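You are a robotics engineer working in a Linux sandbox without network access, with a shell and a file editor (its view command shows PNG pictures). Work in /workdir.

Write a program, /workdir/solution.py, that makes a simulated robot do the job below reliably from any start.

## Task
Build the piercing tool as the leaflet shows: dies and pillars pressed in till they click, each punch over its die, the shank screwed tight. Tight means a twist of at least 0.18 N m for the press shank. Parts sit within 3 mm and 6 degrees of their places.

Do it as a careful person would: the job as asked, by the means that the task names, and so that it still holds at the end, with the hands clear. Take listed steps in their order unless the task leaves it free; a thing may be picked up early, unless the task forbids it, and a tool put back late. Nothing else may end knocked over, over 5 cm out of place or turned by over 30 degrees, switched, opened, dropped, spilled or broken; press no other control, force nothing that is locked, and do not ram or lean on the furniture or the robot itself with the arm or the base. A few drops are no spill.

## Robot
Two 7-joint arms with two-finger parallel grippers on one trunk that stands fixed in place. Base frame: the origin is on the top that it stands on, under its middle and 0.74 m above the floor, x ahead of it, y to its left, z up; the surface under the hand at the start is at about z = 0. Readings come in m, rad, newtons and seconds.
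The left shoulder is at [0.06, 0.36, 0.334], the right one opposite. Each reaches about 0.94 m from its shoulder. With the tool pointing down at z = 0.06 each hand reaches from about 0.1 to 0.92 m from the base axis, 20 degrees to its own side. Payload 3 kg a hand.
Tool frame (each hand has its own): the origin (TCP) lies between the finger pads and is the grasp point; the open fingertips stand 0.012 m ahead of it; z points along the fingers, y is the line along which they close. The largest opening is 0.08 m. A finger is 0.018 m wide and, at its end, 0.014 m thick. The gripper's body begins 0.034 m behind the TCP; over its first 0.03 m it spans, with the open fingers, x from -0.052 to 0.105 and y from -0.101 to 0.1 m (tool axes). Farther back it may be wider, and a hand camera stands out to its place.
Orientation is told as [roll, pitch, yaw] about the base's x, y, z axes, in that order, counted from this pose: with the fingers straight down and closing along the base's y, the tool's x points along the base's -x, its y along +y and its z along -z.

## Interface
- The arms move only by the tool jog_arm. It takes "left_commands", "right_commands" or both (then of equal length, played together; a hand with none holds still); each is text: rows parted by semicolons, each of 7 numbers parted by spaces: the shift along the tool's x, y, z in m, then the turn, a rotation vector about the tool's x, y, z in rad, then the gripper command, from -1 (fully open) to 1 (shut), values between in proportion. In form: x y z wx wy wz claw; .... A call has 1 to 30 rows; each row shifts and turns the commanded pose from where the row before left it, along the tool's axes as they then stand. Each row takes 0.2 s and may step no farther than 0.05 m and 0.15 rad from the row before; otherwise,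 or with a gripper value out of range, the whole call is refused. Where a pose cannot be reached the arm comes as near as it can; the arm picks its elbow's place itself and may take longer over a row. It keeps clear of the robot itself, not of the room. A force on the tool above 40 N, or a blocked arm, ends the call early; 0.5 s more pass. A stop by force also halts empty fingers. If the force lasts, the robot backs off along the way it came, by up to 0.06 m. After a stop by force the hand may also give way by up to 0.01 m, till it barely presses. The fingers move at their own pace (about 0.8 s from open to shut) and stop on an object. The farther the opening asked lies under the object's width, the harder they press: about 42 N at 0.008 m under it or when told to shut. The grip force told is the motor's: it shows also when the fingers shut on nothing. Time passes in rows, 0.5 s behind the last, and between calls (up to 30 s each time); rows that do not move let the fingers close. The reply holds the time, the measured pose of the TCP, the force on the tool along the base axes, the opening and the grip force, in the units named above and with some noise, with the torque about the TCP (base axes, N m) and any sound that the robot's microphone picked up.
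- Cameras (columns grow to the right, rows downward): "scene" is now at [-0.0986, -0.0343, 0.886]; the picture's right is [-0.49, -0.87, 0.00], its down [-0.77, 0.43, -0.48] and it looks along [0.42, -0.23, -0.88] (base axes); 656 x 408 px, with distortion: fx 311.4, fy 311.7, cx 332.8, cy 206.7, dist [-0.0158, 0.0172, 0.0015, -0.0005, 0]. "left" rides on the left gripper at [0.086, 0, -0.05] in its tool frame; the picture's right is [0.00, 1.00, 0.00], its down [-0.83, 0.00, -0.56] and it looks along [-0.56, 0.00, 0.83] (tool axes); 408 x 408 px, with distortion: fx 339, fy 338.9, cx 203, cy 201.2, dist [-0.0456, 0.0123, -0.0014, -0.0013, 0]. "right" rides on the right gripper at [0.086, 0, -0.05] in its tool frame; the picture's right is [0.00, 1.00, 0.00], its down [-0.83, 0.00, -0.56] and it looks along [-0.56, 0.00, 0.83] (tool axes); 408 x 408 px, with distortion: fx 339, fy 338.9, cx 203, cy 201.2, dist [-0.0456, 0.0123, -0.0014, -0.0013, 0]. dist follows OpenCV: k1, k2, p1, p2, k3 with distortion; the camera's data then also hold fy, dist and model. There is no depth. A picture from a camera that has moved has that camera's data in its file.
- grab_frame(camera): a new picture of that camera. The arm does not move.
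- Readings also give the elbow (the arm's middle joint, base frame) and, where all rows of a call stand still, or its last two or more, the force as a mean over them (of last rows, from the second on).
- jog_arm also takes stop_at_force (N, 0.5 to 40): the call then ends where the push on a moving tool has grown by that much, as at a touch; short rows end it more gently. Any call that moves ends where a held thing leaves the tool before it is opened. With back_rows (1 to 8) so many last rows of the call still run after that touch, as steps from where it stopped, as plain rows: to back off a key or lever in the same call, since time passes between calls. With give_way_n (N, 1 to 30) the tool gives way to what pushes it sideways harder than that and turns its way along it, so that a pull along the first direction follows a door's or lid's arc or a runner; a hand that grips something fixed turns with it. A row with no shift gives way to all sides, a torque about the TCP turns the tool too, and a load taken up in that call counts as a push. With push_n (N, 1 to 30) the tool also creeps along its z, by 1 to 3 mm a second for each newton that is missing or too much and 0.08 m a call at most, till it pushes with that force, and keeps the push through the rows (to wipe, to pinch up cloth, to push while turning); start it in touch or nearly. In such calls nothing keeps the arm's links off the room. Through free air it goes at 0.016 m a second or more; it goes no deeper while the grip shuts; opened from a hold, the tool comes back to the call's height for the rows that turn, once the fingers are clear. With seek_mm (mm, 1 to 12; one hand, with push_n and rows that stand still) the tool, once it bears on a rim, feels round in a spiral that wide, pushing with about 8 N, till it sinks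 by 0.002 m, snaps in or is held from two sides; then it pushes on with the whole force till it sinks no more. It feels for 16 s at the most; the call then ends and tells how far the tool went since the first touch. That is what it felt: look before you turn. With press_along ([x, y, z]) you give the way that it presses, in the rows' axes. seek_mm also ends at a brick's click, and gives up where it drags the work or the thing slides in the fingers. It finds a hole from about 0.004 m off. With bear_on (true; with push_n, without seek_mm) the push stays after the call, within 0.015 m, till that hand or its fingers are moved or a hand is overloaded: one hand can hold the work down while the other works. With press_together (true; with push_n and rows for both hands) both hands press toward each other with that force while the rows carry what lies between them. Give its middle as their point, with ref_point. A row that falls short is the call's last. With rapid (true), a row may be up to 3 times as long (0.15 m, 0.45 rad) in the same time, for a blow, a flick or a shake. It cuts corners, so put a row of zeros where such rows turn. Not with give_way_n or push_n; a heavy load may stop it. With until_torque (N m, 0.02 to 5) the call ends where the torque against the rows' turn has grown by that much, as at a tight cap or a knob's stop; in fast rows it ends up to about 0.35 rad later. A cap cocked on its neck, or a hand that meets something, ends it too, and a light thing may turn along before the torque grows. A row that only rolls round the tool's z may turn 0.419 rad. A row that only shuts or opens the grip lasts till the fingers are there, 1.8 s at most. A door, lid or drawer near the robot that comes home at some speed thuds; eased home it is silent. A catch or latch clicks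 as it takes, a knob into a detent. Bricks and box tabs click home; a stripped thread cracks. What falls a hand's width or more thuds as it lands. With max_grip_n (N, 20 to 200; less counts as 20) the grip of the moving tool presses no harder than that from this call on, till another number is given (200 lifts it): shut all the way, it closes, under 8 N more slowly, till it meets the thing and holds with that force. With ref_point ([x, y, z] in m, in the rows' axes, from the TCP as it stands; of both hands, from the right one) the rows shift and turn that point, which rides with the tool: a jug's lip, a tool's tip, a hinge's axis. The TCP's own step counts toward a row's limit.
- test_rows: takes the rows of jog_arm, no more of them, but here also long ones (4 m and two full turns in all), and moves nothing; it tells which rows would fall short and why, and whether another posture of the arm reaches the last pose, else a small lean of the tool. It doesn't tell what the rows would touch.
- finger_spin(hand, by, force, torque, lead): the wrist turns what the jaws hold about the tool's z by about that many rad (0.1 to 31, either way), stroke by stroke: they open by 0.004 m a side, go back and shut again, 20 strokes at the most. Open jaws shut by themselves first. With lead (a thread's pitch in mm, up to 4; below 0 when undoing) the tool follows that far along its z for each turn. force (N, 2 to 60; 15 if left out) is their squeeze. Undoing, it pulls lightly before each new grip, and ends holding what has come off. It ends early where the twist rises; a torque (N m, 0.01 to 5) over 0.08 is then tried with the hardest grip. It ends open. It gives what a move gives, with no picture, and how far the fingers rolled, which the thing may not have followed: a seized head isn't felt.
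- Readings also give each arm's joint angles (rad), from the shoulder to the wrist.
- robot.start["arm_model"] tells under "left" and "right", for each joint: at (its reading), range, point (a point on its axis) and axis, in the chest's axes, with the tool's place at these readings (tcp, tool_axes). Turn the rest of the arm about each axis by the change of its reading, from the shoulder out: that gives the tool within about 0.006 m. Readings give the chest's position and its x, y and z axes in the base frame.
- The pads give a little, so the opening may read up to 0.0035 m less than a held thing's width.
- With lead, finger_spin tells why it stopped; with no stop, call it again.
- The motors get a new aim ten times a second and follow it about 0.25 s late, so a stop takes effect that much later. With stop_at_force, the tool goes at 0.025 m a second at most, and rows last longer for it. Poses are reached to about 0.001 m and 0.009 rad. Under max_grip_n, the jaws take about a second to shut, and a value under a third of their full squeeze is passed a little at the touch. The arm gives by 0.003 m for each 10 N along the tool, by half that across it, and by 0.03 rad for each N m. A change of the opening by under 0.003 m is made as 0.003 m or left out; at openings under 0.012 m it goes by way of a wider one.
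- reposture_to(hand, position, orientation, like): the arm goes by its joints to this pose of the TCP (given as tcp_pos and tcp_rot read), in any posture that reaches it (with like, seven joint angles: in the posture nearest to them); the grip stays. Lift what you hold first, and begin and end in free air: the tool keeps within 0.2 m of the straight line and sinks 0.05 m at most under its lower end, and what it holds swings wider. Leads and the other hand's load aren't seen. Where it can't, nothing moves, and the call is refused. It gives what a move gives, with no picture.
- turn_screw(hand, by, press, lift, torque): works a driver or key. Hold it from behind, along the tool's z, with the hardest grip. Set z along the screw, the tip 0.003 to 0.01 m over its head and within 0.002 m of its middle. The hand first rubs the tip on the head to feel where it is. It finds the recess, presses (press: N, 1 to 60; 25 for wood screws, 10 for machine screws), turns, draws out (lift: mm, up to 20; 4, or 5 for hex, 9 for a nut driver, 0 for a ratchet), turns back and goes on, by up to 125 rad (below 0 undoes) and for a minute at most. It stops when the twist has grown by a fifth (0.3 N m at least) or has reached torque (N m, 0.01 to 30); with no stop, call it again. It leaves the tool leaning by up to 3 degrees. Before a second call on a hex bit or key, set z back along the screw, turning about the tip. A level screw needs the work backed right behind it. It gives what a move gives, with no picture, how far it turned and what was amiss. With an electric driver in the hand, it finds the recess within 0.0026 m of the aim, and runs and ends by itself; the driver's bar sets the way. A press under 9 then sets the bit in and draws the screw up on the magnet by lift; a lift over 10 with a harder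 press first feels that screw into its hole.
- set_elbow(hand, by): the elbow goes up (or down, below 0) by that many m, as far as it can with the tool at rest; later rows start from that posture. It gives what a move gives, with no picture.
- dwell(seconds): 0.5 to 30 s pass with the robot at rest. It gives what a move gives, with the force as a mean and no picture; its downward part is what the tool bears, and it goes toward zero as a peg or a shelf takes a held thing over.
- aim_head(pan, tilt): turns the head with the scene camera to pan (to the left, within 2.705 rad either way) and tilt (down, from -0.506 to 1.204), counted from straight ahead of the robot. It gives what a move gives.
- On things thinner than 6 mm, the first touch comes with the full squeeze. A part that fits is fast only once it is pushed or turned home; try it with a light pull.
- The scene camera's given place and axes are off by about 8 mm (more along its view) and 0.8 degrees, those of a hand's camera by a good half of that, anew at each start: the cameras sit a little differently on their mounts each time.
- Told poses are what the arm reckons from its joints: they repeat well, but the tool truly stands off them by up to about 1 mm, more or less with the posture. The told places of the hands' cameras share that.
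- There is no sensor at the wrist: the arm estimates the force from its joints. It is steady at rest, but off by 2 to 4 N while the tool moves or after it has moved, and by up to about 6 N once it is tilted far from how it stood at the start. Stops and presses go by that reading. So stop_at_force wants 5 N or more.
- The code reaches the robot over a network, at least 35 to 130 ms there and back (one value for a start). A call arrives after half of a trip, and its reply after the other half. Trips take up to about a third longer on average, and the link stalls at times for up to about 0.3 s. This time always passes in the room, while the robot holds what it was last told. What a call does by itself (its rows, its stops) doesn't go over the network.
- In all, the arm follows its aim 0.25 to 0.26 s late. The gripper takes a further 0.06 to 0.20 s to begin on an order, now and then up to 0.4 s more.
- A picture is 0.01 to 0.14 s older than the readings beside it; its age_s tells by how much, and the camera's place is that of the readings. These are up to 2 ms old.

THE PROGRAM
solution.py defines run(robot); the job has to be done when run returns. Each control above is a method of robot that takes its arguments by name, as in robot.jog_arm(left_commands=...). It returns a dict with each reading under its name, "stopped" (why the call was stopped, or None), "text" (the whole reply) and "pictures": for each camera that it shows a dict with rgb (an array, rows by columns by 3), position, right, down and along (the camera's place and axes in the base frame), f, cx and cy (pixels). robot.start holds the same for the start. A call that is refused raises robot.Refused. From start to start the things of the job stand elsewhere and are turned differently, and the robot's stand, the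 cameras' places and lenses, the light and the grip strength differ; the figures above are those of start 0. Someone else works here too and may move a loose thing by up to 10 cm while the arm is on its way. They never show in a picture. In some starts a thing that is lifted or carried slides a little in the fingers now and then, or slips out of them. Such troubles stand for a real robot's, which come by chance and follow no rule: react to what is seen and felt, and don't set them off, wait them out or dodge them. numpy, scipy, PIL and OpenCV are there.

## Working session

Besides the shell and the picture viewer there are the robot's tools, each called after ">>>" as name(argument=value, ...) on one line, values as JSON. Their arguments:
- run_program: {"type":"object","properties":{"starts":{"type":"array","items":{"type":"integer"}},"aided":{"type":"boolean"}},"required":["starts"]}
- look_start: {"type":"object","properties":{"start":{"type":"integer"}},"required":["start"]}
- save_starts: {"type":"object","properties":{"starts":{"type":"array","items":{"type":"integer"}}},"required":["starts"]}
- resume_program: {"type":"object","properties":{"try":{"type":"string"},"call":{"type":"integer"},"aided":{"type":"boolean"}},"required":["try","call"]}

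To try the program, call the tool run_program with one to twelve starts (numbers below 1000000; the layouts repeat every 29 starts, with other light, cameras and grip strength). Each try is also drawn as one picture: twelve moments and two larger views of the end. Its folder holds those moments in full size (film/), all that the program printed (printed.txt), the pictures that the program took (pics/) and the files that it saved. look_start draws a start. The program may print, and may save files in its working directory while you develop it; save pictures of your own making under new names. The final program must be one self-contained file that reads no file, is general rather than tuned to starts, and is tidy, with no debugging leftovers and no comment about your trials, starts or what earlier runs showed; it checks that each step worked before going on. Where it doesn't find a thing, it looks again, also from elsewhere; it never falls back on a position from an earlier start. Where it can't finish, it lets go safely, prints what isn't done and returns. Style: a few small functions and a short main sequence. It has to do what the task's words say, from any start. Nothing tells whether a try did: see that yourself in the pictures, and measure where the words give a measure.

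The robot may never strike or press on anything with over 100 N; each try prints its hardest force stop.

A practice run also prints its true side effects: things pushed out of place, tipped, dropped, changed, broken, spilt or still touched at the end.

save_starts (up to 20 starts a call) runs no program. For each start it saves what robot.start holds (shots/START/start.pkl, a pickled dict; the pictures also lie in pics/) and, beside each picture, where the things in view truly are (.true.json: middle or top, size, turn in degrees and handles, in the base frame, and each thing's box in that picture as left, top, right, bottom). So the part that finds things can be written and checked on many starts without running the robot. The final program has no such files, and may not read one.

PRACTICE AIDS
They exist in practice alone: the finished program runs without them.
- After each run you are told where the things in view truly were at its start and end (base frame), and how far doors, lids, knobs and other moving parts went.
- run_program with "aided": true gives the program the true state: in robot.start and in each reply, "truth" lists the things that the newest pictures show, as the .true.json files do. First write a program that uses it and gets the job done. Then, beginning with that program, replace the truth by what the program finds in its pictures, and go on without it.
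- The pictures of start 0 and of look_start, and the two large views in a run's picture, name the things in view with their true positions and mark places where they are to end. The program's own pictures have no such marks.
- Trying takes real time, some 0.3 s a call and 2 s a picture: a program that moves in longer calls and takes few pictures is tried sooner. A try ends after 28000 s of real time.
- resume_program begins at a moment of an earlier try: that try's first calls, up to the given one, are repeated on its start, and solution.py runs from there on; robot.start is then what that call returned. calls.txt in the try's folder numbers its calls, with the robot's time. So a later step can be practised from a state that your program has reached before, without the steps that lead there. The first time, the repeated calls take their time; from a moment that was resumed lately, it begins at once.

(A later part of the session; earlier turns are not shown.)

```bash
cd /workdir && cat src/10_shapes.py src/20_vision.py src/25_finding.py
```

```text
"""Builds the piercing tool in the leaflet's order, finding every part with the hand cameras.

Lengths are in metres, but for the shape tables (mm). A pose is a 4 x 4 matrix in the base frame.
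"""
from contextlib import suppress
from dataclasses import dataclass, field
from functools import cache, cached_property
from itertools import product

import cv2
import numpy as np
from scipy.sparse.csgraph import dijkstra
from scipy.spatial.distance import cdist
from scipy.spatial.transform import Rotation

MM = 0.001
UP = np.array([0.0, 0.0, 1.0])


class Trouble(Exception):
    """A step did not work."""


# ---------------------------------------------------------------- poses

def rot_z(angle):
    c, s, o = np.cos(angle), np.sin(angle), np.zeros(np.shape(angle))
    return np.stack([c, -s, o, s, c, o, o, o, o + 1], -1).reshape(o.shape + (3, 3))


def rot_y(angle):
    c, s, o = np.cos(angle), np.sin(angle), np.zeros(np.shape(angle))
    return np.stack([c, o, s, o, o + 1, o, -s, o, c], -1).reshape(o.shape + (3, 3))


def pose_of(place=(0, 0, 0), axes=np.eye(3)):
    pose = np.eye(4)
    pose[:3, :3], pose[:3, 3] = axes, place
    return pose


def nudge(six):
    """The pose of a shift and a rotation vector."""
    return pose_of(six[:3], Rotation.from_rotvec(six[3:]).as_matrix())


def raised(pose, height):
    return pose_of(UP * height) @ pose


def apply(pose, points):
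    return np.asarray(points) @ pose[:3, :3].T + pose[:3, 3]


def unit(vectors):
    return vectors / (np.linalg.norm(vectors, axis=-1, keepdims=True) + 1e-12)


inv, norm = np.linalg.inv, np.linalg.norm


# ---------------------------------------------------------------- shapes

def block(length, width, foot, top, corner=5, x=0, bevel=1):
    return np.array([x, length / 2, width / 2, corner, bevel, foot, top]) * MM


def rod(diameter, foot, top, bevel=1, x=0):
    return block(diameter, diameter, foot, top, diameter / 2, x, bevel)


@dataclass
class Shape:
    """Upright blocks and rods. The first has the colour, and the holes (x, diameter), which go through or not."""
    colour: str
    solids: list
    holes: tuple = ()
    lead_in: float = 1
    through: bool = True
    berth: float = 0  # how far off the robot keeps by itself (m)

    @property
    def height(self):
        return max(solid[6] for solid in self.solids)

    @property
    def width(self):
        return 2 * self.solids[0][2]

    @property
    def round(self):
        return self.solids[0][1] == self.solids[0][3]


SHAPES = {
    "shoe": Shape("grey", [block(150, 84, 0, 20)], ((-52, 16.25), (-16, 24.3), (16, 18.3), (52, 16.25)), 1, False),
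    "holder": Shape("green", [block(208, 56, 0, 24)], ((-78, 18), (-26, 18), (26, 16), (78, 10)), 0.7, False),
    "stripper": Shape("grey", [block(134, 40, 0, 10)], ((-52, 16.6), (-16, 14.6), (16, 8.6), (52, 16.6))),
    "punch plate": Shape("orange", [block(138, 50, 0, 16), rod(8, 15, 36)],
                         ((-52, 16.4), (-16, 14.2), (16, 8.2), (52, 16.4))),
    "large die": Shape("grey", [rod(24, 0, 19)], ((0, 14.4),), 0),
    "small die": Shape("grey", [rod(18, 0, 19)], ((0, 8.4),), 0),
    "pillar": Shape("grey", [rod(16, 0, 89.7), rod(11, 94, 94, 0)]),
    "collar": Shape("gold", [rod(26, 0, 12)], ((0, 16.7),)),
    "spring": Shape("blue", [rod(26, 0, 28, 0)], ((0, 16.7),)),
    "large punch": Shape("gold", [rod(20, 52, 62, 0.6), rod(14, 0, 52, 0)]),
    "small punch": Shape("gold", [rod(16, 52, 62, 0.6), rod(8, 0, 52, 0)]),
    "shank": Shape("grey", [rod(50, 0, 6, 0.6), rod(25, 5, 23), rod(25, 25, 36, 2)]),
    "leaflet": Shape("grey", [block(420, 297, -4, 0)]),
    "far side": Shape("grey", [block(1200, 1200, 0, 270)]),
    "arm base": Shape("grey", [rod(140, 0, 140), block(130, 130, 0, 100, 30, -60), block(150, 190, 0, 30, 30, -80)],
                      berth=0.028),
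    "mast foot": Shape("grey", [rod(100, 0, 100), block(180, 50, 85, 125, 10, -12)]),
    "mast": Shape("grey", [block(50, 40, 0, 900)]),
}


@dataclass(eq=False)
class Thing:
    kind: str
    pose: np.ndarray

    @property
    def shape(self):
        return SHAPES[self.kind]

    @property
    def place(self):
        return self.pose[:3, 3]

    @property
    def middle(self):
        return apply(self.pose, UP * self.shape.height / 2)

    def distance(self, points, hollow=False):
        """Signed distance of points from the thing's surface, with its holes open if hollow."""
        x, y, z = np.moveaxis(apply(inv(self.pose), points), -1, 0)
        nearest = np.inf
        for centre, half_x, half_y, corner, bevel, foot, top in self.shape.solids:
            flat = corner_distance(abs(x - centre) - half_x + corner, abs(y) - half_y + corner) - corner
            for hole_x, diameter in self.shape.holes if hollow else ():
                flat = np.maximum(flat, diameter / 2 * MM - np.hypot(x - hole_x * MM, y))
            tall = np.maximum(foot - z, z - top)
            nearest = np.minimum(nearest, np.maximum(corner_distance(flat, tall), (flat + tall + bevel) / np.sqrt(2)))
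        return nearest


def corner_distance(a, b):
    return np.hypot(np.maximum(a, 0), np.maximum(b, 0)) + np.minimum(np.maximum(a, b), 0)


def rim(solid, z, inset=0):
    """Points round a solid at one height, and the rim's direction at each."""
    centre, (half_x, half_y, corner) = solid[0], solid[1:4] - inset
    if half_x == corner:
        turn = rot_z(np.arange(36) * np.pi / 18)
        return turn[:, :, 0] * corner + [centre, 0, z], turn[:, :, 1]
    xs, ys = np.linspace(-1, 1, 24) * (half_x - corner), np.linspace(-1, 1, 12) * (half_y - corner)
    points = [(x, s * half_y, z) for x in xs for s in (1, -1)] + [(s * half_x, y, z) for y in ys for s in (1, -1)]
    return np.array(points) + [centre, 0, 0], np.repeat(np.eye(3)[:2], [48, 24], axis=0)


@cache
def rims(kind):
    """Points and directions of a kind's edges; a bevel has two."""
    shape, found = SHAPES[kind], []
    walls = [(solid, 1, (1, -1)) for solid in shape.solids]
    walls += [(np.r_[rod(size, 0, 0, shape.lead_in, x)[:5], shape.solids[0][5:]], -1, (1, -1)[:1 + shape.through])
              for x, size in shape.holes]
    for solid, inward, ends in walls:
        bevel = solid[4]
        for end, drop in product(ends, {0, bevel}):
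            found.append(np.hstack(rim(solid, solid[5 + (end > 0)] - end * drop, inward * (bevel - drop))))
    return np.vstack(found)


def edges(thing, eye, others=()):
    """Points and directions (in the thing's frame) of the edges that can be seen from eye."""
    local_eye, found = apply(inv(thing.pose), eye), [rims(thing.kind)]
    for centre, radius, _, corner, _, foot, top in thing.shape.solids:
        x, y = local_eye[0] - centre, local_eye[1]
        if radius == corner and np.hypot(x, y) > 1.5 * radius:
            for side, z in product((1, -1), np.arange(foot + 2 * MM, top - MM, 2 * MM)):
                across = np.arctan2(y, x) + side * np.arccos(radius / np.hypot(x, y))
                found.append([centre + radius * np.cos(across), radius * np.sin(across), z, *UP])
    found = np.vstack(found)
    world = apply(thing.pose, found[:, :3])
    sight = world[:, None] + unit(eye - world)[:, None] * np.geomspace(0.5 * MM, 0.2, 34)[:, None]
    near = [each for each in others if each is not thing and each.distance(sight[::8, ::4]).min() < 0.04]
    seen = np.all([each.distance(sight, hollow=True).min(1) > -0.02 * MM for each in (thing, *near)], axis=0)
    return found[seen, :3], found[seen, 3:]


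# ---------------------------------------------------------------- pictures and edge fitting

class View:
    """A hand camera's picture, with the tool's pose at that moment."""

    def __init__(self, picture, arm):
        self.mount, self.tool, self.opening = arm.mount, arm.pose, arm.opening
        axes = camera_axes(picture)
        self.told = pose_of(arm.pose[:3, 3] - axes @ inv(arm.camera)[:3, 3], axes)
        self.lens = np.array([[picture["f"], 0, picture["cx"]],
                              [0, picture.get("fy", picture["f"]), picture["cy"]], [0, 0, 1]])
        self.dist = np.array(picture.get("dist", np.zeros(5)), float)
        self.image = cv2.GaussianBlur(np.asarray(picture["rgb"], np.float32), (0, 0), 0.7)

    @property
    def pose(self):
        return self.told @ nudge(self.mount)

    @property
    def eye(self):
        return self.pose[:3, 3]

    @property
    def free(self):
        """1 where the fingers do not hide the picture."""
        mask = np.ones(self.image.shape[:2], np.float32)
        finger = np.array([(x, y + self.opening / 2, z) for x in (-0.01, 0.01)
                           for y, z in ((0.001, 0.013), (0.017, 0.013), (0.03, -0.03), (0.001, -0.03))])
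        for side in (1, -1):
            corners = self.project(apply(self.tool, finger * [1, side, 1])).round().astype(np.int32)
            cv2.fillConvexPoly(mask, cv2.convexHull(corners), 0)
        return mask

    def project(self, points):
        x, y, z = np.moveaxis(apply(inv(self.pose), points), -1, 0)
        x, y = (np.clip(v / np.maximum(z, MM), -2, 2) for v in (x, y))
        (k1, k2, p1, p2, k3), r = self.dist, x * x + y * y
        gain = 1 + r * (k1 + r * (k2 + r * k3))
        bent = np.stack([x * gain + 2 * p1 * x * y + p2 * (r + 2 * x * x),
                         y * gain + 2 * p2 * x * y + p1 * (r + 2 * y * y)], -1)
        return bent * np.diag(self.lens)[:2] + self.lens[:2, 2]

    def ground(self, pixels, z):
        """Where the pixels' rays meet the level z."""
        flat = cv2.undistortPoints(np.array(pixels, float).reshape(-1, 1, 2), self.lens, self.dist)[:, 0]
        rays = np.c_[flat, np.ones(len(flat))] @ self.pose[:3, :3].T
        return self.eye + rays * (z - self.eye[2]) / np.minimum(rays[:, 2:], -0.01)

    def at(self, mask, points):
        """A mask's values at the points; 0 outside the picture and behind the fingers."""
        return sample(mask * self.free, self.project(points), cv2.BORDER_CONSTANT)

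    @cached_property
    def colours(self):
        """A mask for each colour, judged against the wood's tint so that the light does not matter."""
        red, light, blue = np.moveaxis(np.log(cv2.GaussianBlur(self.image, (0, 0), 0.7) + 4), -1, 0)
        red, blue = red - light, blue - light
        woody = (abs(red - 0.22) < 0.22) & (abs(blue + 0.38) < 0.24)
        red, light, blue = (each - np.median(each[woody] if woody.any() else each) for each in (red, light, blue))
        grey = (abs(blue - 0.34) < 0.21) & (red > -0.4)
        return {"gold": (blue < -0.25) & (red < 0.3), "orange": red > 0.35, "green": (red < -0.35) & (blue < 0.2),
                "blue": blue > 0.55, "grey": grey, "white": grey & (light > 0), "wood": np.hypot(red, blue) < 0.12}


def camera_axes(picture):
    return Rotation.from_matrix(np.c_[picture["right"], picture["down"], picture["along"]]).as_matrix()


def sample(image, pixels, border=cv2.BORDER_REPLICATE):
    grid = pixels.astype(np.float32).reshape(len(pixels), -1, 2)
    values = cv2.remap(image, grid, None, cv2.INTER_LINEAR, borderMode=border)
    return values.reshape(pixels.shape[:-1] + image.shape[2:])


def shown_edges(view, thing, others):
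    """The edge points (in the thing's frame) that the view shows, and their normals in the picture."""
    if abs(view.project(thing.middle) - view.lens[:2, 2]).max() < 2 * view.lens[0, 2]:
        points, directions = edges(thing, view.eye, others)
        if len(points):
            shown = view.at(1, apply(thing.pose, points)) > 0.99
            ends = view.project(apply(thing.pose, [points[shown], (points + 0.1 * MM * directions)[shown]]))
            return points[shown], unit(ends[1] - ends[0])[:, ::-1] * [1, -1]
    return np.zeros((0, 3)), np.zeros((0, 2))


def match_edges(view, thing, reach, others):
    """Seeks each edge of the thing up to reach pixels to its sides.

    Returns the edge points, the pixels found, the edges' normals and their contrast; None if few show.
    """
    points, normals = shown_edges(view, thing, others)
    if len(points) < 8:
        return None
    pixels, along = view.project(apply(thing.pose, points)), normals[:, ::-1] * [1, -1]
    steps = np.arange(-reach - 1, reach + 1.01, 0.25)
    line = pixels[:, None] + steps[:, None] * normals[:, None]
    profile = np.mean([sample(view.image, line + k * along[:, None]) for k in (-1, 0, 1)], axis=0)
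    slope, steps = norm(profile[:, 6:] - profile[:, :-6], axis=-1), steps[4:-4]
    before, here, after = slope[:, :-2], slope[:, 1:-1], slope[:, 2:]
    peaks = here * ((here >= before) & (here > after))
    best = np.arange(len(points)), np.argmax(peaks * np.exp(-(steps / reach) ** 2), axis=1)
    fraction = (after[best] - before[best]) / np.maximum(2 * (2 * here[best] - before[best] - after[best]), 1e-3)
    offsets = steps[best[1]] + 0.25 * np.clip(fraction, -1, 1)
    return points, pixels + offsets[:, None] * normals, normals, np.minimum(peaks[best] / 25, 1) ** 2


def misfit(view, points, match):
    """How many pixels the points lie beside the edges found for them."""
    return ((view.project(points) - match[1]) * match[2]).sum(-1)


def support(views, things, others=()):
    """The share of the things' edges that the views bear out; 0 if none shows them."""
    borne = shown = 0
    for view, thing in product(views, things):
        if match := match_edges(view, thing, 3, others):
            errors = misfit(view, apply(thing.pose, match[0]), match)
            borne, shown = borne + match[3] @ np.exp(-(errors / 1.4) ** 2), shown + len(errors)
    return borne / max(shown, 8)


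class Body:
    """Things that move as one. play is how far they may well be off, along and about the frame's axes."""

    def __init__(self, things, play=None, frame=None):
        self.things, self.frame = things, things[0].pose if frame is None else frame
        self.play = np.array([0.006, 0.006, 0, 0, 0, 0.05 * (not things[0].shape.round)] if play is None else play)
        self.within, self.shift = [inv(self.frame) @ thing.pose for thing in things], np.zeros(6)

    def move(self, shift):
        self.shift[:] = shift
        for thing, within in zip(self.things, self.within):
            thing.pose = self.frame @ nudge(shift) @ within


def evolve(tries, score, jitters):
    """The best of many tries, bred on over a few ever finer rounds."""
    dice = np.random.default_rng(0)
    for number, jitter in enumerate([*jitters, 0]):
        best = tries[np.argsort(-score(tries, number))[:40]]
        tries = np.vstack([best, np.repeat(best, 15, axis=0) + dice.normal(0, 1, (600, best.shape[1])) * jitter])
    return tries[0]


def seek(view, body, others=()):
    """Moves the body, within its play, to where the view shows most of its edges."""
    def score(tries, number):
        moved = points @ Rotation.from_rotvec(-tries[:, 3:]).as_matrix() + tries[:, None, :3]
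        pixels, across = view.project(apply(body.frame, moved)), normals * (4, 3, 2, 1)[number]
        contrast = norm(sample(view.image, pixels + across) - sample(view.image, pixels - across), axis=-1)
        return np.tanh(contrast / 30).mean(1) - 0.004 * ((tries / (body.play + 1e-9)) ** 2).sum(1)

    shown = [shown_edges(view, thing, others) for thing in body.things]
    points = np.vstack([apply(within, each[0]) for within, each in zip(body.within, shown)])
    normals = np.vstack([each[1] for each in shown])
    if len(points) >= 8:
        tries = np.random.default_rng(0).normal(0, 1, (2000, 6)) * np.linspace(0, 1.6, 2000)[:, None] * body.play
        body.move(evolve(tries, score, np.outer([0.2, 0.1, 0.04], body.play)))


def leverage(frame, points, slopes):
    """How shifts along and turns about a frame's axes change the misfits."""
    return np.c_[slopes @ frame[:3, :3], np.cross(points - frame[:3, 3], slopes) @ frame[:3, :3]]


def improve(matches, bodies, mounts, scale):
    """One robust least-squares step on the bodies and the cameras' mounts. Misfits over scale pixels count little."""
    play = np.array([body.play for body in bodies] + [[0.005] * 3 + [0.008] * 3] * len(mounts))
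    values = np.array([body.shift for body in bodies] + list(mounts))
    stiffness, pull = np.eye(play.size), (values / (play + 1e-9)).ravel()
    for i, view, thing, match in matches:
        points = apply(thing.pose, match[0])
        errors = misfit(view, points + 1e-5 * np.eye(4)[:, None, :3], match)
        slopes, levers = (errors[:3] - errors[3]).T / 1e-5, np.zeros((len(points), *play.shape))
        levers[:, i] = leverage(bodies[i].frame, points, slopes)
        for j in (j for j, mount in enumerate(mounts) if mount is view.mount):
            levers[:, len(bodies) + j] = -leverage(view.pose, points, slopes)
        levers = (levers * play).reshape(len(points), -1)
        weighed = levers.T * match[3] / (1 + (errors[3] / scale) ** 2)
        stiffness, pull = stiffness + weighed @ levers, pull + weighed @ errors[3]
    values -= np.linalg.solve(stiffness, pull).reshape(play.shape) * play
    for body, shift in zip(bodies, values):
        body.move(shift)
    for mount, shift in zip(mounts, values[len(bodies):]):
        mount[:] = shift


def align(views, bodies, others=(), reaches=(5, 3, 2), mounts=()):
    """Moves the bodies, and mends the cameras' mounts, till the edges lie on those in the views."""
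    for reach in reaches:
        matches = [(i, view, thing, match) for i, body in enumerate(bodies) for thing in body.things for view in views
                   if (match := match_edges(view, thing, reach, others))]
        for _ in range(3):
            improve(matches, bodies, mounts, reach / 3)


def spot(view, body, others=()):
    """Finds a body near where it is thought to be, and tells how well it shows there."""
    seek(view, body, others)
    align([view], [body], others, (3, 2))
    return support([view], body.things, others)


def calibrate(views, things, others):
    """Finds how the cameras truly sit on the hands, from things that several views show."""
    mounts, matches = list({id(view.mount): view.mount for view in views}.values()), []
    for view, (i, thing) in product(views, enumerate(things)):
        twin, rest = Thing(thing.kind, thing.pose), [each for each in others if each is not thing]
        if spot(view, Body([twin], [0.01, 0.01, 0.004, 0, 0, 0.03]), rest) > 0.4:
            matches.append((i, view, thing, match_edges(view, twin, 2, rest)))
    bodies = [Body([thing]) for thing in things]
    for scale in (30, 15, 8, 4, 2):
        improve(matches, bodies, mounts, scale)
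    align(views, bodies, others, (4, 2), mounts)


# ---------------------------------------------------------------- finding things

def find_leaflet(views):
    """The sheet that leans back from the robot, and the ground behind it, where other people's things lie."""
    def score(tries, _):
        points = sheet @ rot_z(-tries[:, 2]) + tries[:, None] * [1, 1, 0]
        return sum(view.at(view.colours["white"] - 3.0 * view.colours["wood"], points).sum(1) for view in views)

    lean = nudge([0, 0, 0.133, 1.06, 0, 0])
    sheet = apply(lean, np.mgrid[-0.2:0.201:0.05, -0.14:0.141:0.056, :1].reshape(3, -1).T)
    tries = np.random.default_rng(0).uniform([0.2, -0.5, -2.8], [0.9, 0.5, -0.35], (5000, 3))
    x, y, heading = evolve(tries, score, np.outer([0.03, 0.02, 0.01, 0.005, 0.002], [1, 1, 4]))
    foot = pose_of((x, y, 0), rot_z(heading))
    return [Thing("leaflet", foot @ lean), Thing("far side", foot @ pose_of((0, 0.69, 0)))]


def blobs(view, colour):
    """The convex outlines of a colour's patches."""
    mask = (view.colours[colour] * view.free).astype(np.uint8)
    mask = cv2.morphologyEx(mask, cv2.MORPH_CLOSE, np.ones((3, 3)))
    outlines = cv2.findContours(mask, cv2.RETR_EXTERNAL, cv2.CHAIN_APPROX_SIMPLE)[0]
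    return [cv2.convexHull(each).astype(np.float32) for each in outlines if cv2.contourArea(each) > 20]


def outline(view, thing):
    """The convex outline of the thing's coloured solid."""
    solid = thing.shape.solids[0]
    points = apply(thing.pose, np.vstack([rim(solid, z)[0] for z in solid[5:]]))
    return cv2.convexHull(view.project(points).astype(np.float32))


def overlap(a, b):
    shared = cv2.intersectConvexConvex(a, b)[0]
    return shared / (cv2.contourArea(a) + cv2.contourArea(b) - shared)


def guesses(view, kind, level=0):
    """Ways for a thing of this kind to stand so that it explains a patch of its colour."""
    shape = SHAPES[kind]
    height = level + shape.solids[0][5:].mean()
    for blob in blobs(view, shape.colour):
        centre, sides, angle = cv2.minAreaRect(view.ground(blob, height)[:, :2].astype(np.float32))
        heading = np.radians(angle + 90 * (sides[1] > sides[0]))
        for turn in [0] if shape.round else [heading, heading + np.pi]:
            thing = Thing(kind, pose_of((*centre, level), rot_z(turn)))
            if overlap(outline(view, thing), blob) > 0.45:
                yield thing


def likeness(views, thing, others):
    """How well the thing's edges show in the views and its colour just fills its outline, from 0 to 1."""
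    hits = shown = 0
    for view in views:
        solid, colour = np.zeros_like(view.free), view.colours[thing.shape.colour]
        cv2.fillConvexPoly(solid, outline(view, thing).round().astype(np.int32), 1)
        hits += (solid * colour * view.free).sum()
        shown += (np.maximum(solid, cv2.dilate(solid, np.ones((7, 7))) * colour) * view.free).sum()
    return support(views, [thing], others) * min(hits / (shown + 1) / 0.6, 1)


def find(views, kinds, known):
    """All things of these kinds that the views show besides the known ones, the surest first."""
    found = []
    for view in views:
        for thing in (thing for kind in kinds for thing in guesses(view, kind) if apart(view, thing, known)):
            align([view], [Body([thing])], known, (8, 4, 2))
            if likeness([view], thing, known) > 0.25 and not any(alike(thing, each[1]) for each in found):
                align(views, [Body([thing])], known, (6, 3))
                found.append((likeness(views, thing, known), thing, view))
    chosen = []
    for score, thing, view in sorted(found, key=lambda each: -each[0]):
        if score > 0.28 and apart(view, thing, chosen):
            chosen.append(thing)
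            thing.score = score
    return chosen


def apart(view, thing, others):
    """Whether the thing stands in plain sight, and its patch in the view is none of the others'."""
    patch, sight = outline(view, thing), np.linspace(thing.middle, view.eye, 100)
    return all(each.distance(sight).min() > 0.003 and
               (each.shape.colour != thing.shape.colour or overlap(outline(view, each), patch) < 0.3) for each in others)


def alike(a, b):
    return a.kind == b.kind and norm(a.place - b.place) < 0.006 and (a.shape.round or a.pose[:3, 0] @ b.pose[:3, 0] > 0.9)
```

```bash
cd /workdir && cat src/30_arm.py src/40_rig.py src/50_planning.py
```

```text
# ---------------------------------------------------------------- arms

DOWN = np.diag([-1.0, 1.0, -1.0])
UPPER_ARM, FOREARM, WRIST = np.array([[0.0825, 0, 0.316], [-0.0825, 0, 0.384], [-0.088, 0, 0.207]])
TUCKED = np.array([-0.5, 0, 2.2, 0, 1.3])  # joints 2 to 6 with the hand drawn in and up
LINK_BALLS = [np.array(balls) * MM for balls in (  # x, y, z, radius; from the shoulder out
    [(0, -75, 0, 60), (0, -30, 0, 60), (0, -30, -60, 58), (0, 0, -120, 58), (0, 0, -170, 58)],
    [(0, 30, 0, 60), (0, 75, 0, 60), (0, 30, 60, 58), (0, 0, 120, 58), (0, 0, 170, 58)],
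    [(0, 0, 216, 58), (20, 10, 260, 55), (80, 60, 316, 55), (80, 20, 316, 55)],
    [(0, -20, 0, 55), (0, -60, 0, 55), (-80, 0, 60, 55), (-80, 0, 100, 58)],
    [(0, 0, -220, 58), (0, 45, -170, 50), (0, 80, -100, 35), (0, 75, 0, 55), (0, 40, 0, 55)],
    [(0, 0, 0, 50), (-88, 0, -35, 50), (-88, 0, 10, 50)],
    [(0, 0, -135, 46), (0, 65, -122, 24), (0, -65, -122, 24), (88, 0, -62, 19), (60, 0, -78, 12)]
    + [(0, y, -54, 20) for y in range(-82, 83, 20)] + [(0, y, -82, 29) for y in range(-75, 76, 30)]
    + [(-39, y, z, 15) for y in (-6, 6) for z in (-58, -73)])]


def finger_balls(opening):
    profile = [(3, 7, 5, 7), (-3, 7, 5, 7), (3, 7, -4, 7), (-3, 7, -4, 7), (0, 13, -16, 11), (0, 18, -29, 11)]
    return np.array([(x, s * (y + opening / 2 / MM), z, r) for x, y, z, r in profile for s in (1, -1)]) * MM


def placed(balls, place, axes):
    """Balls given in some frames, told in the base frame."""
    centres = balls[:, :3] @ np.swapaxes(axes, -1, -2) + place[..., None, :]
    return np.concatenate([centres, np.broadcast_to(balls[:, 3:], centres.shape[:-1] + (1,))], -1)


def gap_to_things(balls, things):
    gaps = [(thing.distance(balls[..., :3]) - balls[..., 3]).min(-1) - thing.shape.berth for thing in things]
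    return np.min(gaps + [np.ones(balls.shape[:-2])], axis=0)


def lowest(balls):
    return (balls[..., 2] - balls[..., 3]).min(-1)


def gap_between(a, b):
    offset = a[..., :, None, :3] - b[..., None, :, :3]
    return (np.sqrt(np.einsum("...i,...i", offset, offset)) - a[..., :, None, 3] - b[..., None, :, 3]).min((-1, -2))


class Arm:
    """One arm's geometry and its readings."""

    def __init__(self, name, start):
        model = start["arm_model"][name]
        self.name, self.claw, self.mount, self.tuned = name, -1.0, np.zeros(6), False
        self.shoulder = np.add(start["chest position"], model["point"][0])
        self.limits = np.array(model["range"])
        self.signs = np.where(np.arange(7) % 2, 1, np.sign(model["axis"][0][2]))
        self.read(start)
        picture = start["pictures"][name]
        self.camera = inv(self.pose) @ pose_of(picture["position"], camera_axes(picture))
        self.aim = self.pose  # the commanded pose, which the rows of a move start from
        self.load = None  # the thing in the fingers, with its pose in the tool's frame

    def read(self, reply):
        axes = Rotation.from_euler("xyz", reply[f"{self.name}_tcp_rot"]).as_matrix() @ DOWN
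        self.pose = pose_of(reply[f"{self.name}_tcp_pos"], axes)
        self.joints = np.array(reply[f"{self.name}_joint angles"])
        self.force = np.array(reply[f"{self.name}_force"])
        self.opening = reply[f"{self.name}_gripper_width"]

    def links(self, joints):
        """Place and axes of each link; the last is the tool's frame."""
        angles, axes = np.asarray(joints) * self.signs, [np.eye(3)]
        for i in range(7):
            axes.append(axes[-1] @ (rot_y if i % 2 else rot_z)(angles[..., i]))
        elbow = self.shoulder + axes[3] @ UPPER_ARM
        wrist = elbow + axes[4] @ FOREARM
        return list(zip([self.shoulder] * 3 + [elbow, wrist, wrist, wrist + axes[6] @ WRIST], axes[1:]))

    def balls(self, joints):
        return [placed(balls, *link) for balls, link in zip(LINK_BALLS, self.links(joints))]

    def tip_balls(self):
        """The fingers and what they hold, in the tool's frame."""
        points = apply(self.load.pose, rims(self.load.kind)[::11, :3]) if self.load else np.zeros((0, 3))
        return np.vstack([finger_balls(self.opening), np.c_[points, np.zeros(len(points))]])

    def postures(self, pose):
        """Joint angles for a tool pose, four for each step of the last joint; NaN where there are none."""
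        q7 = np.arange(*self.limits[6], 0.06) * self.signs[6]
        axes6 = pose[:3, :3] @ rot_z(-q7)
        reach = pose[:3, 3] - axes6 @ WRIST - self.shoulder
        straight = np.arctan2(*UPPER_ARM[::2]) - np.arctan2(*FOREARM[::2])
        cosine = ((reach ** 2).sum(1) - norm(UPPER_ARM) ** 2 - norm(FOREARM) ** 2) / 2 / norm(UPPER_ARM) / norm(FOREARM)
        found = []
        with np.errstate(invalid="ignore"):
            q4 = straight + np.arccos(cosine)
            in4, in6 = rot_y(-q4) @ UPPER_ARM + FOREARM, np.einsum("nji,nj->ni", axes6, reach)
            swing = np.arccos(in4[:, 2] / np.hypot(in6[:, 0], in6[:, 2]))
        for flip in (1, -1):
            q6 = (flip * swing - np.arctan2(in6[:, 0], in6[:, 2]) + 2) % (2 * np.pi) - 2
            in5 = np.einsum("nij,nj->ni", rot_y(q6), in6) * in4[:, :1]
            q5 = np.arctan2(-in5[:, 1], in5[:, 0])
            axes3 = axes6 @ rot_y(-q6) @ rot_z(-q5) @ rot_y(-q4)
            for s in (1, -1):
                found.append(np.c_[np.arctan2(s * axes3[:, 1, 2], s * axes3[:, 0, 2]),
                                   s * np.arccos(np.clip(axes3[:, 2, 2], -1, 1)),
                                   np.arctan2(s * axes3[:, 2, 1], -s * axes3[:, 2, 0]), q4, q5, q6, q7])
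        return np.vstack(found) * self.signs

    def slack(self, joints):
        """How far the nearest joint is from its end, or the elbow from straight."""
        ends = np.minimum(joints - self.limits[:, 0], self.limits[:, 1] - joints).min(-1)
        return np.minimum(ends, joints[..., 3] - 0.55)

    def room(self, joints, things, other_balls):
        """The least distance of the arm from the things, the other arm, itself and the top."""
        balls = self.balls(joints)
        outer = np.concatenate(balls[2:], -2)
        apart = cdist(outer[..., :3].reshape(-1, 3), other_balls[:, :3]) - other_balls[:, 3]
        apart = (apart.min(1).reshape(outer.shape[:-1]) - outer[..., 3]).min(-1)
        itself = gap_between(np.concatenate([balls[4][..., 3:, :], *balls[5:]], -2), np.concatenate(balls[:2], -2))
        return np.min([gap_to_things(outer, things), apart - 0.022, itself, lowest(np.concatenate(balls[2:6], -2))], axis=0)

    def parked(self, away_from):
        """A raised posture that turns the arm's back on a place."""
        x, y = (self.shoulder - away_from)[:2]
        side = np.sign(self.shoulder[1])
        heading = side * np.clip(np.arctan2(side * y, x) % (2 * np.pi), 1.0, 2.7) if y * side > -abs(x) else side * 1.6
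        return np.array([heading, -0.1, 0, 1.7, 0, np.pi - 1.6, 0]) * self.signs


def find_path(start, goal, room, limits):
    """Joint waypoints between which room() is ample, but for near the ends; None if there is no way."""
    def spare(joints):
        return room(joints) - np.minimum(0.035, (at_ends + 0.04 * cdist(joints, nodes[:2])).min(1))

    dice, nodes, blocked, checked = np.random.default_rng(0), np.array([start, goal]), [], set()
    at_ends = room(nodes) - 0.006
    for spread in (0, 0.15, 0.3, 0.3, 0.5, 0.5, 0.8, 0.8, 1.2):
        extra = start + dice.uniform(-0.2, 1.2, (200, 1)).clip(0, 1) * (goal - start)
        extra[:, 1:6] += dice.uniform(0, min(2 * spread, 1), (200, 1)) * (TUCKED - extra[:, 1:6])
        extra = np.clip(extra + dice.normal(0, spread, (200, 7)), limits[:, 0] + 0.03, limits[:, 1] - 0.03)
        nodes = np.vstack([nodes, extra[spare(extra) > 0.01][:40 * bool(spread)]])
        cost = cdist(nodes, nodes) ** 1.3 + 0.5
        for _ in range(80):
            for a, b in blocked:
                cost[a, b] = cost[b, a] = np.inf
            before, route = dijkstra(cost, indices=1, return_predecessors=True)[1], [0]
            while route[-1] != 1 and before[route[-1]] >= 0:
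                route.append(before[route[-1]])
            if route[-1] != 1:
                break
            legs = set(zip(route, route[1:])) - checked
            for a, b in legs:
                steps = int(abs(nodes[a] - nodes[b]).max() / 0.03) + 2
                if spare(np.linspace(nodes[a], nodes[b], steps)).min() < 0:
                    blocked.append((a, b))
                else:
                    checked.add((a, b))
            if legs <= checked:
                return nodes[route]
    return None


# ---------------------------------------------------------------- moving the robot

TRAVEL_FLOOR = 0.10  # nothing but the leaflet and the growing tool stands higher


class Rig:
    """The robot, the fixed frame round it, and the loose things on the top, of which some are built in."""

    def __init__(self, robot):
        self.robot, self.reply = robot, robot.start
        self.arms = [Arm(name, robot.start) for name in ("left", "right")]
        self.frame = [Thing("mast foot", np.eye(4)), Thing("mast", pose_of((-0.007, 0, 0.11), rot_y(-0.2)))]
        self.frame += [Thing("arm base", pose_of(arm.shoulder * [1, 1, 0])) for arm in self.arms]
        self.things, self.built, self.floor, self.clicks = [], [], 0.27, 0
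        self.tried, self.doubted = [], []  # the reaches made in this step, and things that were not as thought

    @property
    def host(self):
        """The shoe or, once it is on, the punch plate: what takes the next part."""
        return [thing for thing in self.built if thing.kind in ("shoe", "punch plate")][-1]

    def other(self, arm):
        return self.arms[arm is self.arms[0]]

    def around(self, *left_out):
        return [thing for thing in self.frame + self.things if thing not in left_out]

    def call(self, control, **arguments):
        """Calls a control, takes in the readings, and tells why it was stopped."""
        try:
            self.reply = getattr(self.robot, control)(**arguments)
        except self.robot.Refused as refusal:
            raise Trouble(f"{control} was refused: {refusal}") from None
        for arm in self.arms:
            arm.read(self.reply)
        self.clicks += "snap" in str(self.reply.get("heard"))
        return self.reply["stopped"]

    def jog(self, arm, rows, **options):
        text = ";".join(" ".join(f"{value:.5f}" for value in (*row, arm.claw)) for row in rows)
        return self.call("jog_arm", **{f"{arm.name}_commands": text}, **options)

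    def grip(self, arm, opening):
        if (claw := max(1 - opening / 0.04, -1)) != arm.claw:
            arm.claw = claw
            self.jog(arm, [np.zeros(6)])

    def slide(self, arm, pose, step=0.02, **options):
        """Moves the tool straight to a pose; tells whether it got there."""
        change = inv(arm.aim) @ pose
        shift, turn = change[:3, 3], Rotation.from_matrix(change[:3, :3]).as_rotvec()
        count = int(max(norm(shift) / step, norm(turn) / 0.08)) + 1
        rows = [(*Rotation.from_rotvec(-turn * i / count).apply(shift / count), *turn / count) for i in range(count)]
        stopped = any(self.jog(arm, rows[first:first + 30], **options) for first in range(0, count, 30))
        if stopped:
            pose = arm.aim @ nudge(np.r_[shift, turn] * (inv(arm.aim) @ arm.pose)[:3, 3].dot(shift) / shift.dot(shift))
        miss = arm.pose[:3, 3] - pose[:3, 3]
        arm.aim = arm.pose if norm(miss) > 0.004 else pose_of(0.2 * miss * (not options)) @ pose
        return not stopped and norm(miss) < 0.004

    def lift(self, arm, height):
        self.slide(arm, raised(arm.aim, max(height - arm.aim[2, 3], 0)), 0.012)

    def swing(self, arm, joints, splits=3):
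        """Goes to a nearby posture by the joints or, where the robot finds that too tight, in straight bits."""
        place, axes = arm.links(joints)[-1]
        try:
            reached = not self.call("reposture_to", hand=arm.name, position=place.tolist(), like=joints.tolist(),
                                    orientation=Rotation.from_matrix(axes @ DOWN).as_euler("xyz").tolist())
            arm.aim = pose_of(place, axes) if reached else arm.pose
        except Trouble:
            if splits and abs(joints - arm.joints).max() > 0.25:
                self.swing(arm, (arm.joints + joints) / 2, splits - 1)
                return self.swing(arm, joints, splits - 1)
            reached = self.slide(arm, pose_of(place, axes), 0.005, stop_at_force=15)
        if not reached:
            raise Trouble(f"the {arm.name} arm did not get through")

    def travel(self, arm, goal):
        """Goes to a posture by a way above all loose things, with the other arm parked."""
        def room(joints):
            tip, balls = placed(arm.tip_balls(), *arm.links(joints)[-1]), arm.balls(joints)
            hand, whole = np.concatenate([tip, balls[6]], -2), np.concatenate([tip, *balls[2:]], -2)
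            return np.min([arm.room(joints, self.frame, other), gap_to_things(hand, self.around()),
                           lowest(whole) - self.floor], axis=0)

        other = np.vstack(self.other(arm).balls(self.other(arm).joints))
        path = find_path(arm.joints, goal, room, arm.limits)
        if path is None:
            raise Trouble(f"there is no way for the {arm.name} arm")
        for a, b in zip(path, path[1:]):
            for joints in np.linspace(a, b, int((abs(b - a) / [1, 1, 1, 1, 1.5, 1.5, 3]).max()) + 2)[1:]:
                self.swing(arm, joints)

    def park(self, arm, away_from):
        goal = arm.parked(away_from)
        if abs(goal - arm.joints).max() > 0.3:
            self.travel(arm, goal)

    def go(self, arm, posture):
        """Takes the other arm out of the way, then travels."""
        other, goal = self.other(arm), arm.links(posture)[-1][0]
        gaps = gap_between(np.concatenate(arm.balls(np.linspace(arm.joints, posture, 12))[2:], -2),
                           np.vstack(other.balls(other.joints)))
        if gaps.min() < 0.2 and abs(other.parked(goal) - other.joints).max() > 0.3:
            if gaps[0] < 0.09:
                self.park(arm, other.shoulder)
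            self.park(other, goal)
        self.travel(arm, posture)

    def approach(self, reach, opening):
        """Opens the fingers so far and goes to the posture over a reach."""
        self.tried.append(reach)
        self.grip(reach.arm, opening)
        self.go(reach.arm, reach.posture)

    def nearest(self, place):
        return min(self.arms, key=lambda arm: norm(arm.pose[:3, 3] - place))

    def stance(self, arm, poses):
        """The cost and the posture, at the first of the tool poses, of best passing through them all."""
        joints = np.array([arm.postures(pose) for pose in poses])
        with np.errstate(invalid="ignore"):
            slack = arm.slack(joints).min(0)
            usable = (slack > 0.03) & (abs(np.diff(joints, axis=0)).max((0, 2), initial=0) < 1.2)
        if not usable.any():
            return np.inf, None
        joints, slack, other = joints[:, usable], slack[usable], self.other(arm)
        room = arm.room(joints, self.frame, np.vstack(other.balls(other.parked(poses[0][:3, 3])))).min(0)
        cost = 2 * lack(slack, 0.03, 0.4) + 5 * lack(room, 0.008, 0.07) + 0.1 * (joints[0][:, [2, 4]] ** 2).sum(1)
        cost += 0.08 * norm(joints[0] - arm.joints, axis=1)
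        return cost.min(), joints[0, cost.argmin()]

    def look(self, arm):
        self.call("dwell", seconds=0.5)
        return View(self.robot.grab_frame(camera=arm.name)["pictures"][arm.name], arm)


def lack(value, least, ample):
    """0 for an ample value, rising to 1 at the least that will do, and endless below it."""
    return np.where(value < least, np.inf, np.maximum((ample - value) / (ample - least), 0) ** 2)


# ---------------------------------------------------------------- choosing grips

GRIPS = {  # the width between the pads, and the TCP's height over the foot (mm)
    "large die": (24, 20), "small die": (18, 20), "pillar": (16, 84), "collar": (26, 14.5), "spring": (26, 23),
    "stripper": (40, 14), "punch plate": (8, 30), "large punch": (20, 63), "small punch": (16, 63), "shank": (25, 21)}
TURNS = np.arange(24) * np.pi / 12
SLANTS = (0, 0.25, -0.25, 0.5, -0.5, 0.75, 1)  # above 0, the camera's side of the hand is up


@dataclass(order=True)
class Reach:
    """A way for an arm to come straight down to a tool pose from a posture above it."""
    cost: float = np.inf
    arm: Arm = field(default=None, compare=False)
    tool: np.ndarray = field(default=None, compare=False)
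    posture: np.ndarray = field(default=None, compare=False)


@dataclass(order=True)
class Carry:
    """A way to take a part, with the tool at grip in the part's frame, and to put it elsewhere."""
    cost: float = np.inf
    part: Thing = field(default=None, compare=False)
    grip: np.ndarray = field(default=None, compare=False)
    take: Reach = None
    put: Reach = None

    @property
    def goal(self):
        return self.put.tool @ inv(self.grip)


def above(tool, hang):
    """The pose over a tool pose at which something that hangs so far under the TCP can travel."""
    return raised(tool, max(0.025, TRAVEL_FLOOR + 0.025 + hang - tool[2, 3]))


def crowding(arm, tools, things, opening, hang):
    """The cost of each tool pose for lack of room for the hand, the fingers and the camera's sight."""
    places, axes = tools[:, None, :3, 3] + np.outer([0, 0.015, 0.03], UP), tools[:, None, :3, :3]
    sight = np.c_[np.linspace(arm.camera[:3, 3], [0.025, 0, 0.6 * hang], 8), np.zeros(8)]
    hand, fingers, sight = (placed(balls, places, axes) for balls in (LINK_BALLS[6], finger_balls(opening), sight))
    return (3 * lack(np.minimum(gap_to_things(hand, things), lowest(hand)).min(1), 0.001, 0.012)
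            + 3 * lack(gap_to_things(fingers, things).min(1), 0.001, 0.004)
            + (gap_to_things(sight, things)[:, 2] < 0.008))


def best_reach(rig, arm, options, things, opening, hang=0.015, limit=np.inf):
    """The cheapest of the options (cost, tool pose) under a limit. What was tried in vain costs more."""
    costs, tools = (np.array(column) for column in zip(*options))
    costs, best = costs + crowding(arm, tools, things, opening, hang), Reach()
    for tried in (reach.tool for reach in rig.tried if reach.arm is arm):
        costs += 4 * (norm((tools - tried)[:, :3] * [1, 1, 1, 20], axis=(1, 2)) < 0.7)
    for i in np.argsort(costs):
        if costs[i] < min(best.cost - 0.1, limit):
            cost, posture = rig.stance(arm, [above(tools[i], hang), tools[i]])
            best = min(best, Reach(costs[i] + cost, arm, tools[i], posture))
    return best


def turned(pose, kind):
    """A pose, and for a round thing all those that look the same."""
    return [pose @ pose_of(axes=rot_z(turn)) for turn in (TURNS if SHAPES[kind].round else [0])]


def grips(kind, slants):
    """Costs and poses of the tool in the thing's frame."""
    for slant, turn in product(slants, {"stripper": TURNS[::12], "punch plate": TURNS[::2]}.get(kind, [0])):
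        height = (GRIPS[kind][1] + 6 * abs(slant)) * MM
        yield 5 * abs(slant), pose_of(UP * height, rot_z(turn) @ rot_y(slant) @ DOWN)


def plan_carry(rig, part, goals, slants=SLANTS, limit=np.inf):
    """The best way, under a limit, to take a part to one of the goals (cost, pose)."""
    (width, hang), best = np.array(GRIPS[part.kind]) * MM, Carry()
    things = [thing for thing in rig.things if thing is not part]
    for (cost, grip), arm in product(grips(part.kind, slants), rig.arms):
        takes = [(cost, pose @ grip) for pose in turned(part.pose, part.kind)]
        take = best_reach(rig, arm, takes, things, width + 0.014, hang, limit)
        if take.cost < limit:
            puts = [(extra, pose @ grip) for extra, goal in goals for pose in turned(goal, part.kind)]
            put = best_reach(rig, arm, puts, things, width + 0.008, hang, limit - take.cost)
            if take.cost + put.cost < limit:
                best = Carry(limit := take.cost + put.cost, part, grip, take, put)
    return best


def clearance(rig, part, pose):
    """How far a part at that pose would stand from everything else."""
    points = apply(pose, rims(part.kind)[::5, :3])
    return gap_to_things(np.c_[points, np.zeros(len(points))], rig.around(part))


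def free_spots(rig, part):
    """Costs and poses for setting a part down in the open, near the shoe; the best first."""
    spots, places = [], np.mgrid[0.16:0.62:0.04, -0.52:0.53:0.04, :1].reshape(3, -1).T
    for place, turn in product(places, [0] if part.shape.round else TURNS[::3]):
        if 0.1 < (way := norm(place - rig.built[0].place)) < 0.35:
            pose = pose_of(place, rot_z(turn))
            spots.append((4 * lack(clearance(rig, part, pose), 0.015, 0.09) + 2 * way, pose))
    return [spot for spot in sorted(spots, key=lambda spot: spot[0]) if spot[0] < np.inf]


def plan_relay(rig, part, goals, slants, limit):
    """The best way, under a limit, to take a part to a spot from which it can go on to one of the goals."""
    spots = []
    rig.things.remove(part)
    for cost, pose in free_spots(rig, part)[:40:2]:
        if len(spots) < 4 and (onward := plan_carry(rig, Thing(part.kind, pose), goals, slants, limit).cost) < np.inf:
            spots.append((cost + onward, pose))
    rig.things.append(part)
    return plan_carry(rig, part, spots, SLANTS, limit) if spots else Carry()


def plan_touch(rig, part, opening=0):
    """The best reach for setting the fingertips on the middle of a part's top."""
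    top = apply(part.pose, UP * part.shape.height)
    options = [(8 * abs(slant), pose_of(top, rot_z(turn) @ rot_y(slant) @ DOWN)
                @ pose_of((0.006 * np.sign(slant), 0, -0.012))) for turn in TURNS for slant in SLANTS]
    things = [thing for thing in rig.things if thing is not part]
    reach = min((best_reach(rig, arm, options, things, opening) for arm in rig.arms),
                key=lambda reach: reach.cost + (2 * norm(reach.arm.pose[:3, 3] - top) if reach.arm else 0))
    if reach.arm is None:
        raise Trouble(f"no hand reaches the top of the {part.kind}")
    return reach


def plan_drag(rig, part, reach):
    """The shift that takes a plate, under the fingertips, to where it is best gripped."""
    def cost(shift):
        twin, tool = Thing(part.kind, pose_of(shift) @ part.pose), pose_of(shift) @ reach.tool
        gap = min(clearance(rig, part, pose_of(shift * share) @ part.pose) for share in (0.4, 0.7, 1))
        hand = crowding(reach.arm, np.array([tool]), things, 0, 0.015)[0]
        if gap < 0.008 or hand + rig.stance(reach.arm, [reach.tool, tool])[0] == np.inf:
            return np.inf
        takes = [(cost, twin.pose @ grip) for cost, grip in grips(part.kind, SLANTS)]
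        take = min(best_reach(rig, arm, takes, things, twin.shape.width + 0.014) for arm in rig.arms)
        base = min(norm((arm.shoulder - twin.place)[:2]) for arm in rig.arms)
        return hand + lack(gap, 0.008, 0.04) + min(take.cost, 20) - 20 * base

    things = [thing for thing in rig.things if thing is not part]
    shifts = [rot_z(turn)[:, 0] * length for turn in TURNS for length in (0.05, 0.1)]
    costs = [cost(shift) for shift in shifts]
    if min(costs) == np.inf:
        raise Trouble(f"the {part.kind} is hemmed in")
    return shifts[np.argmin(costs)]
```

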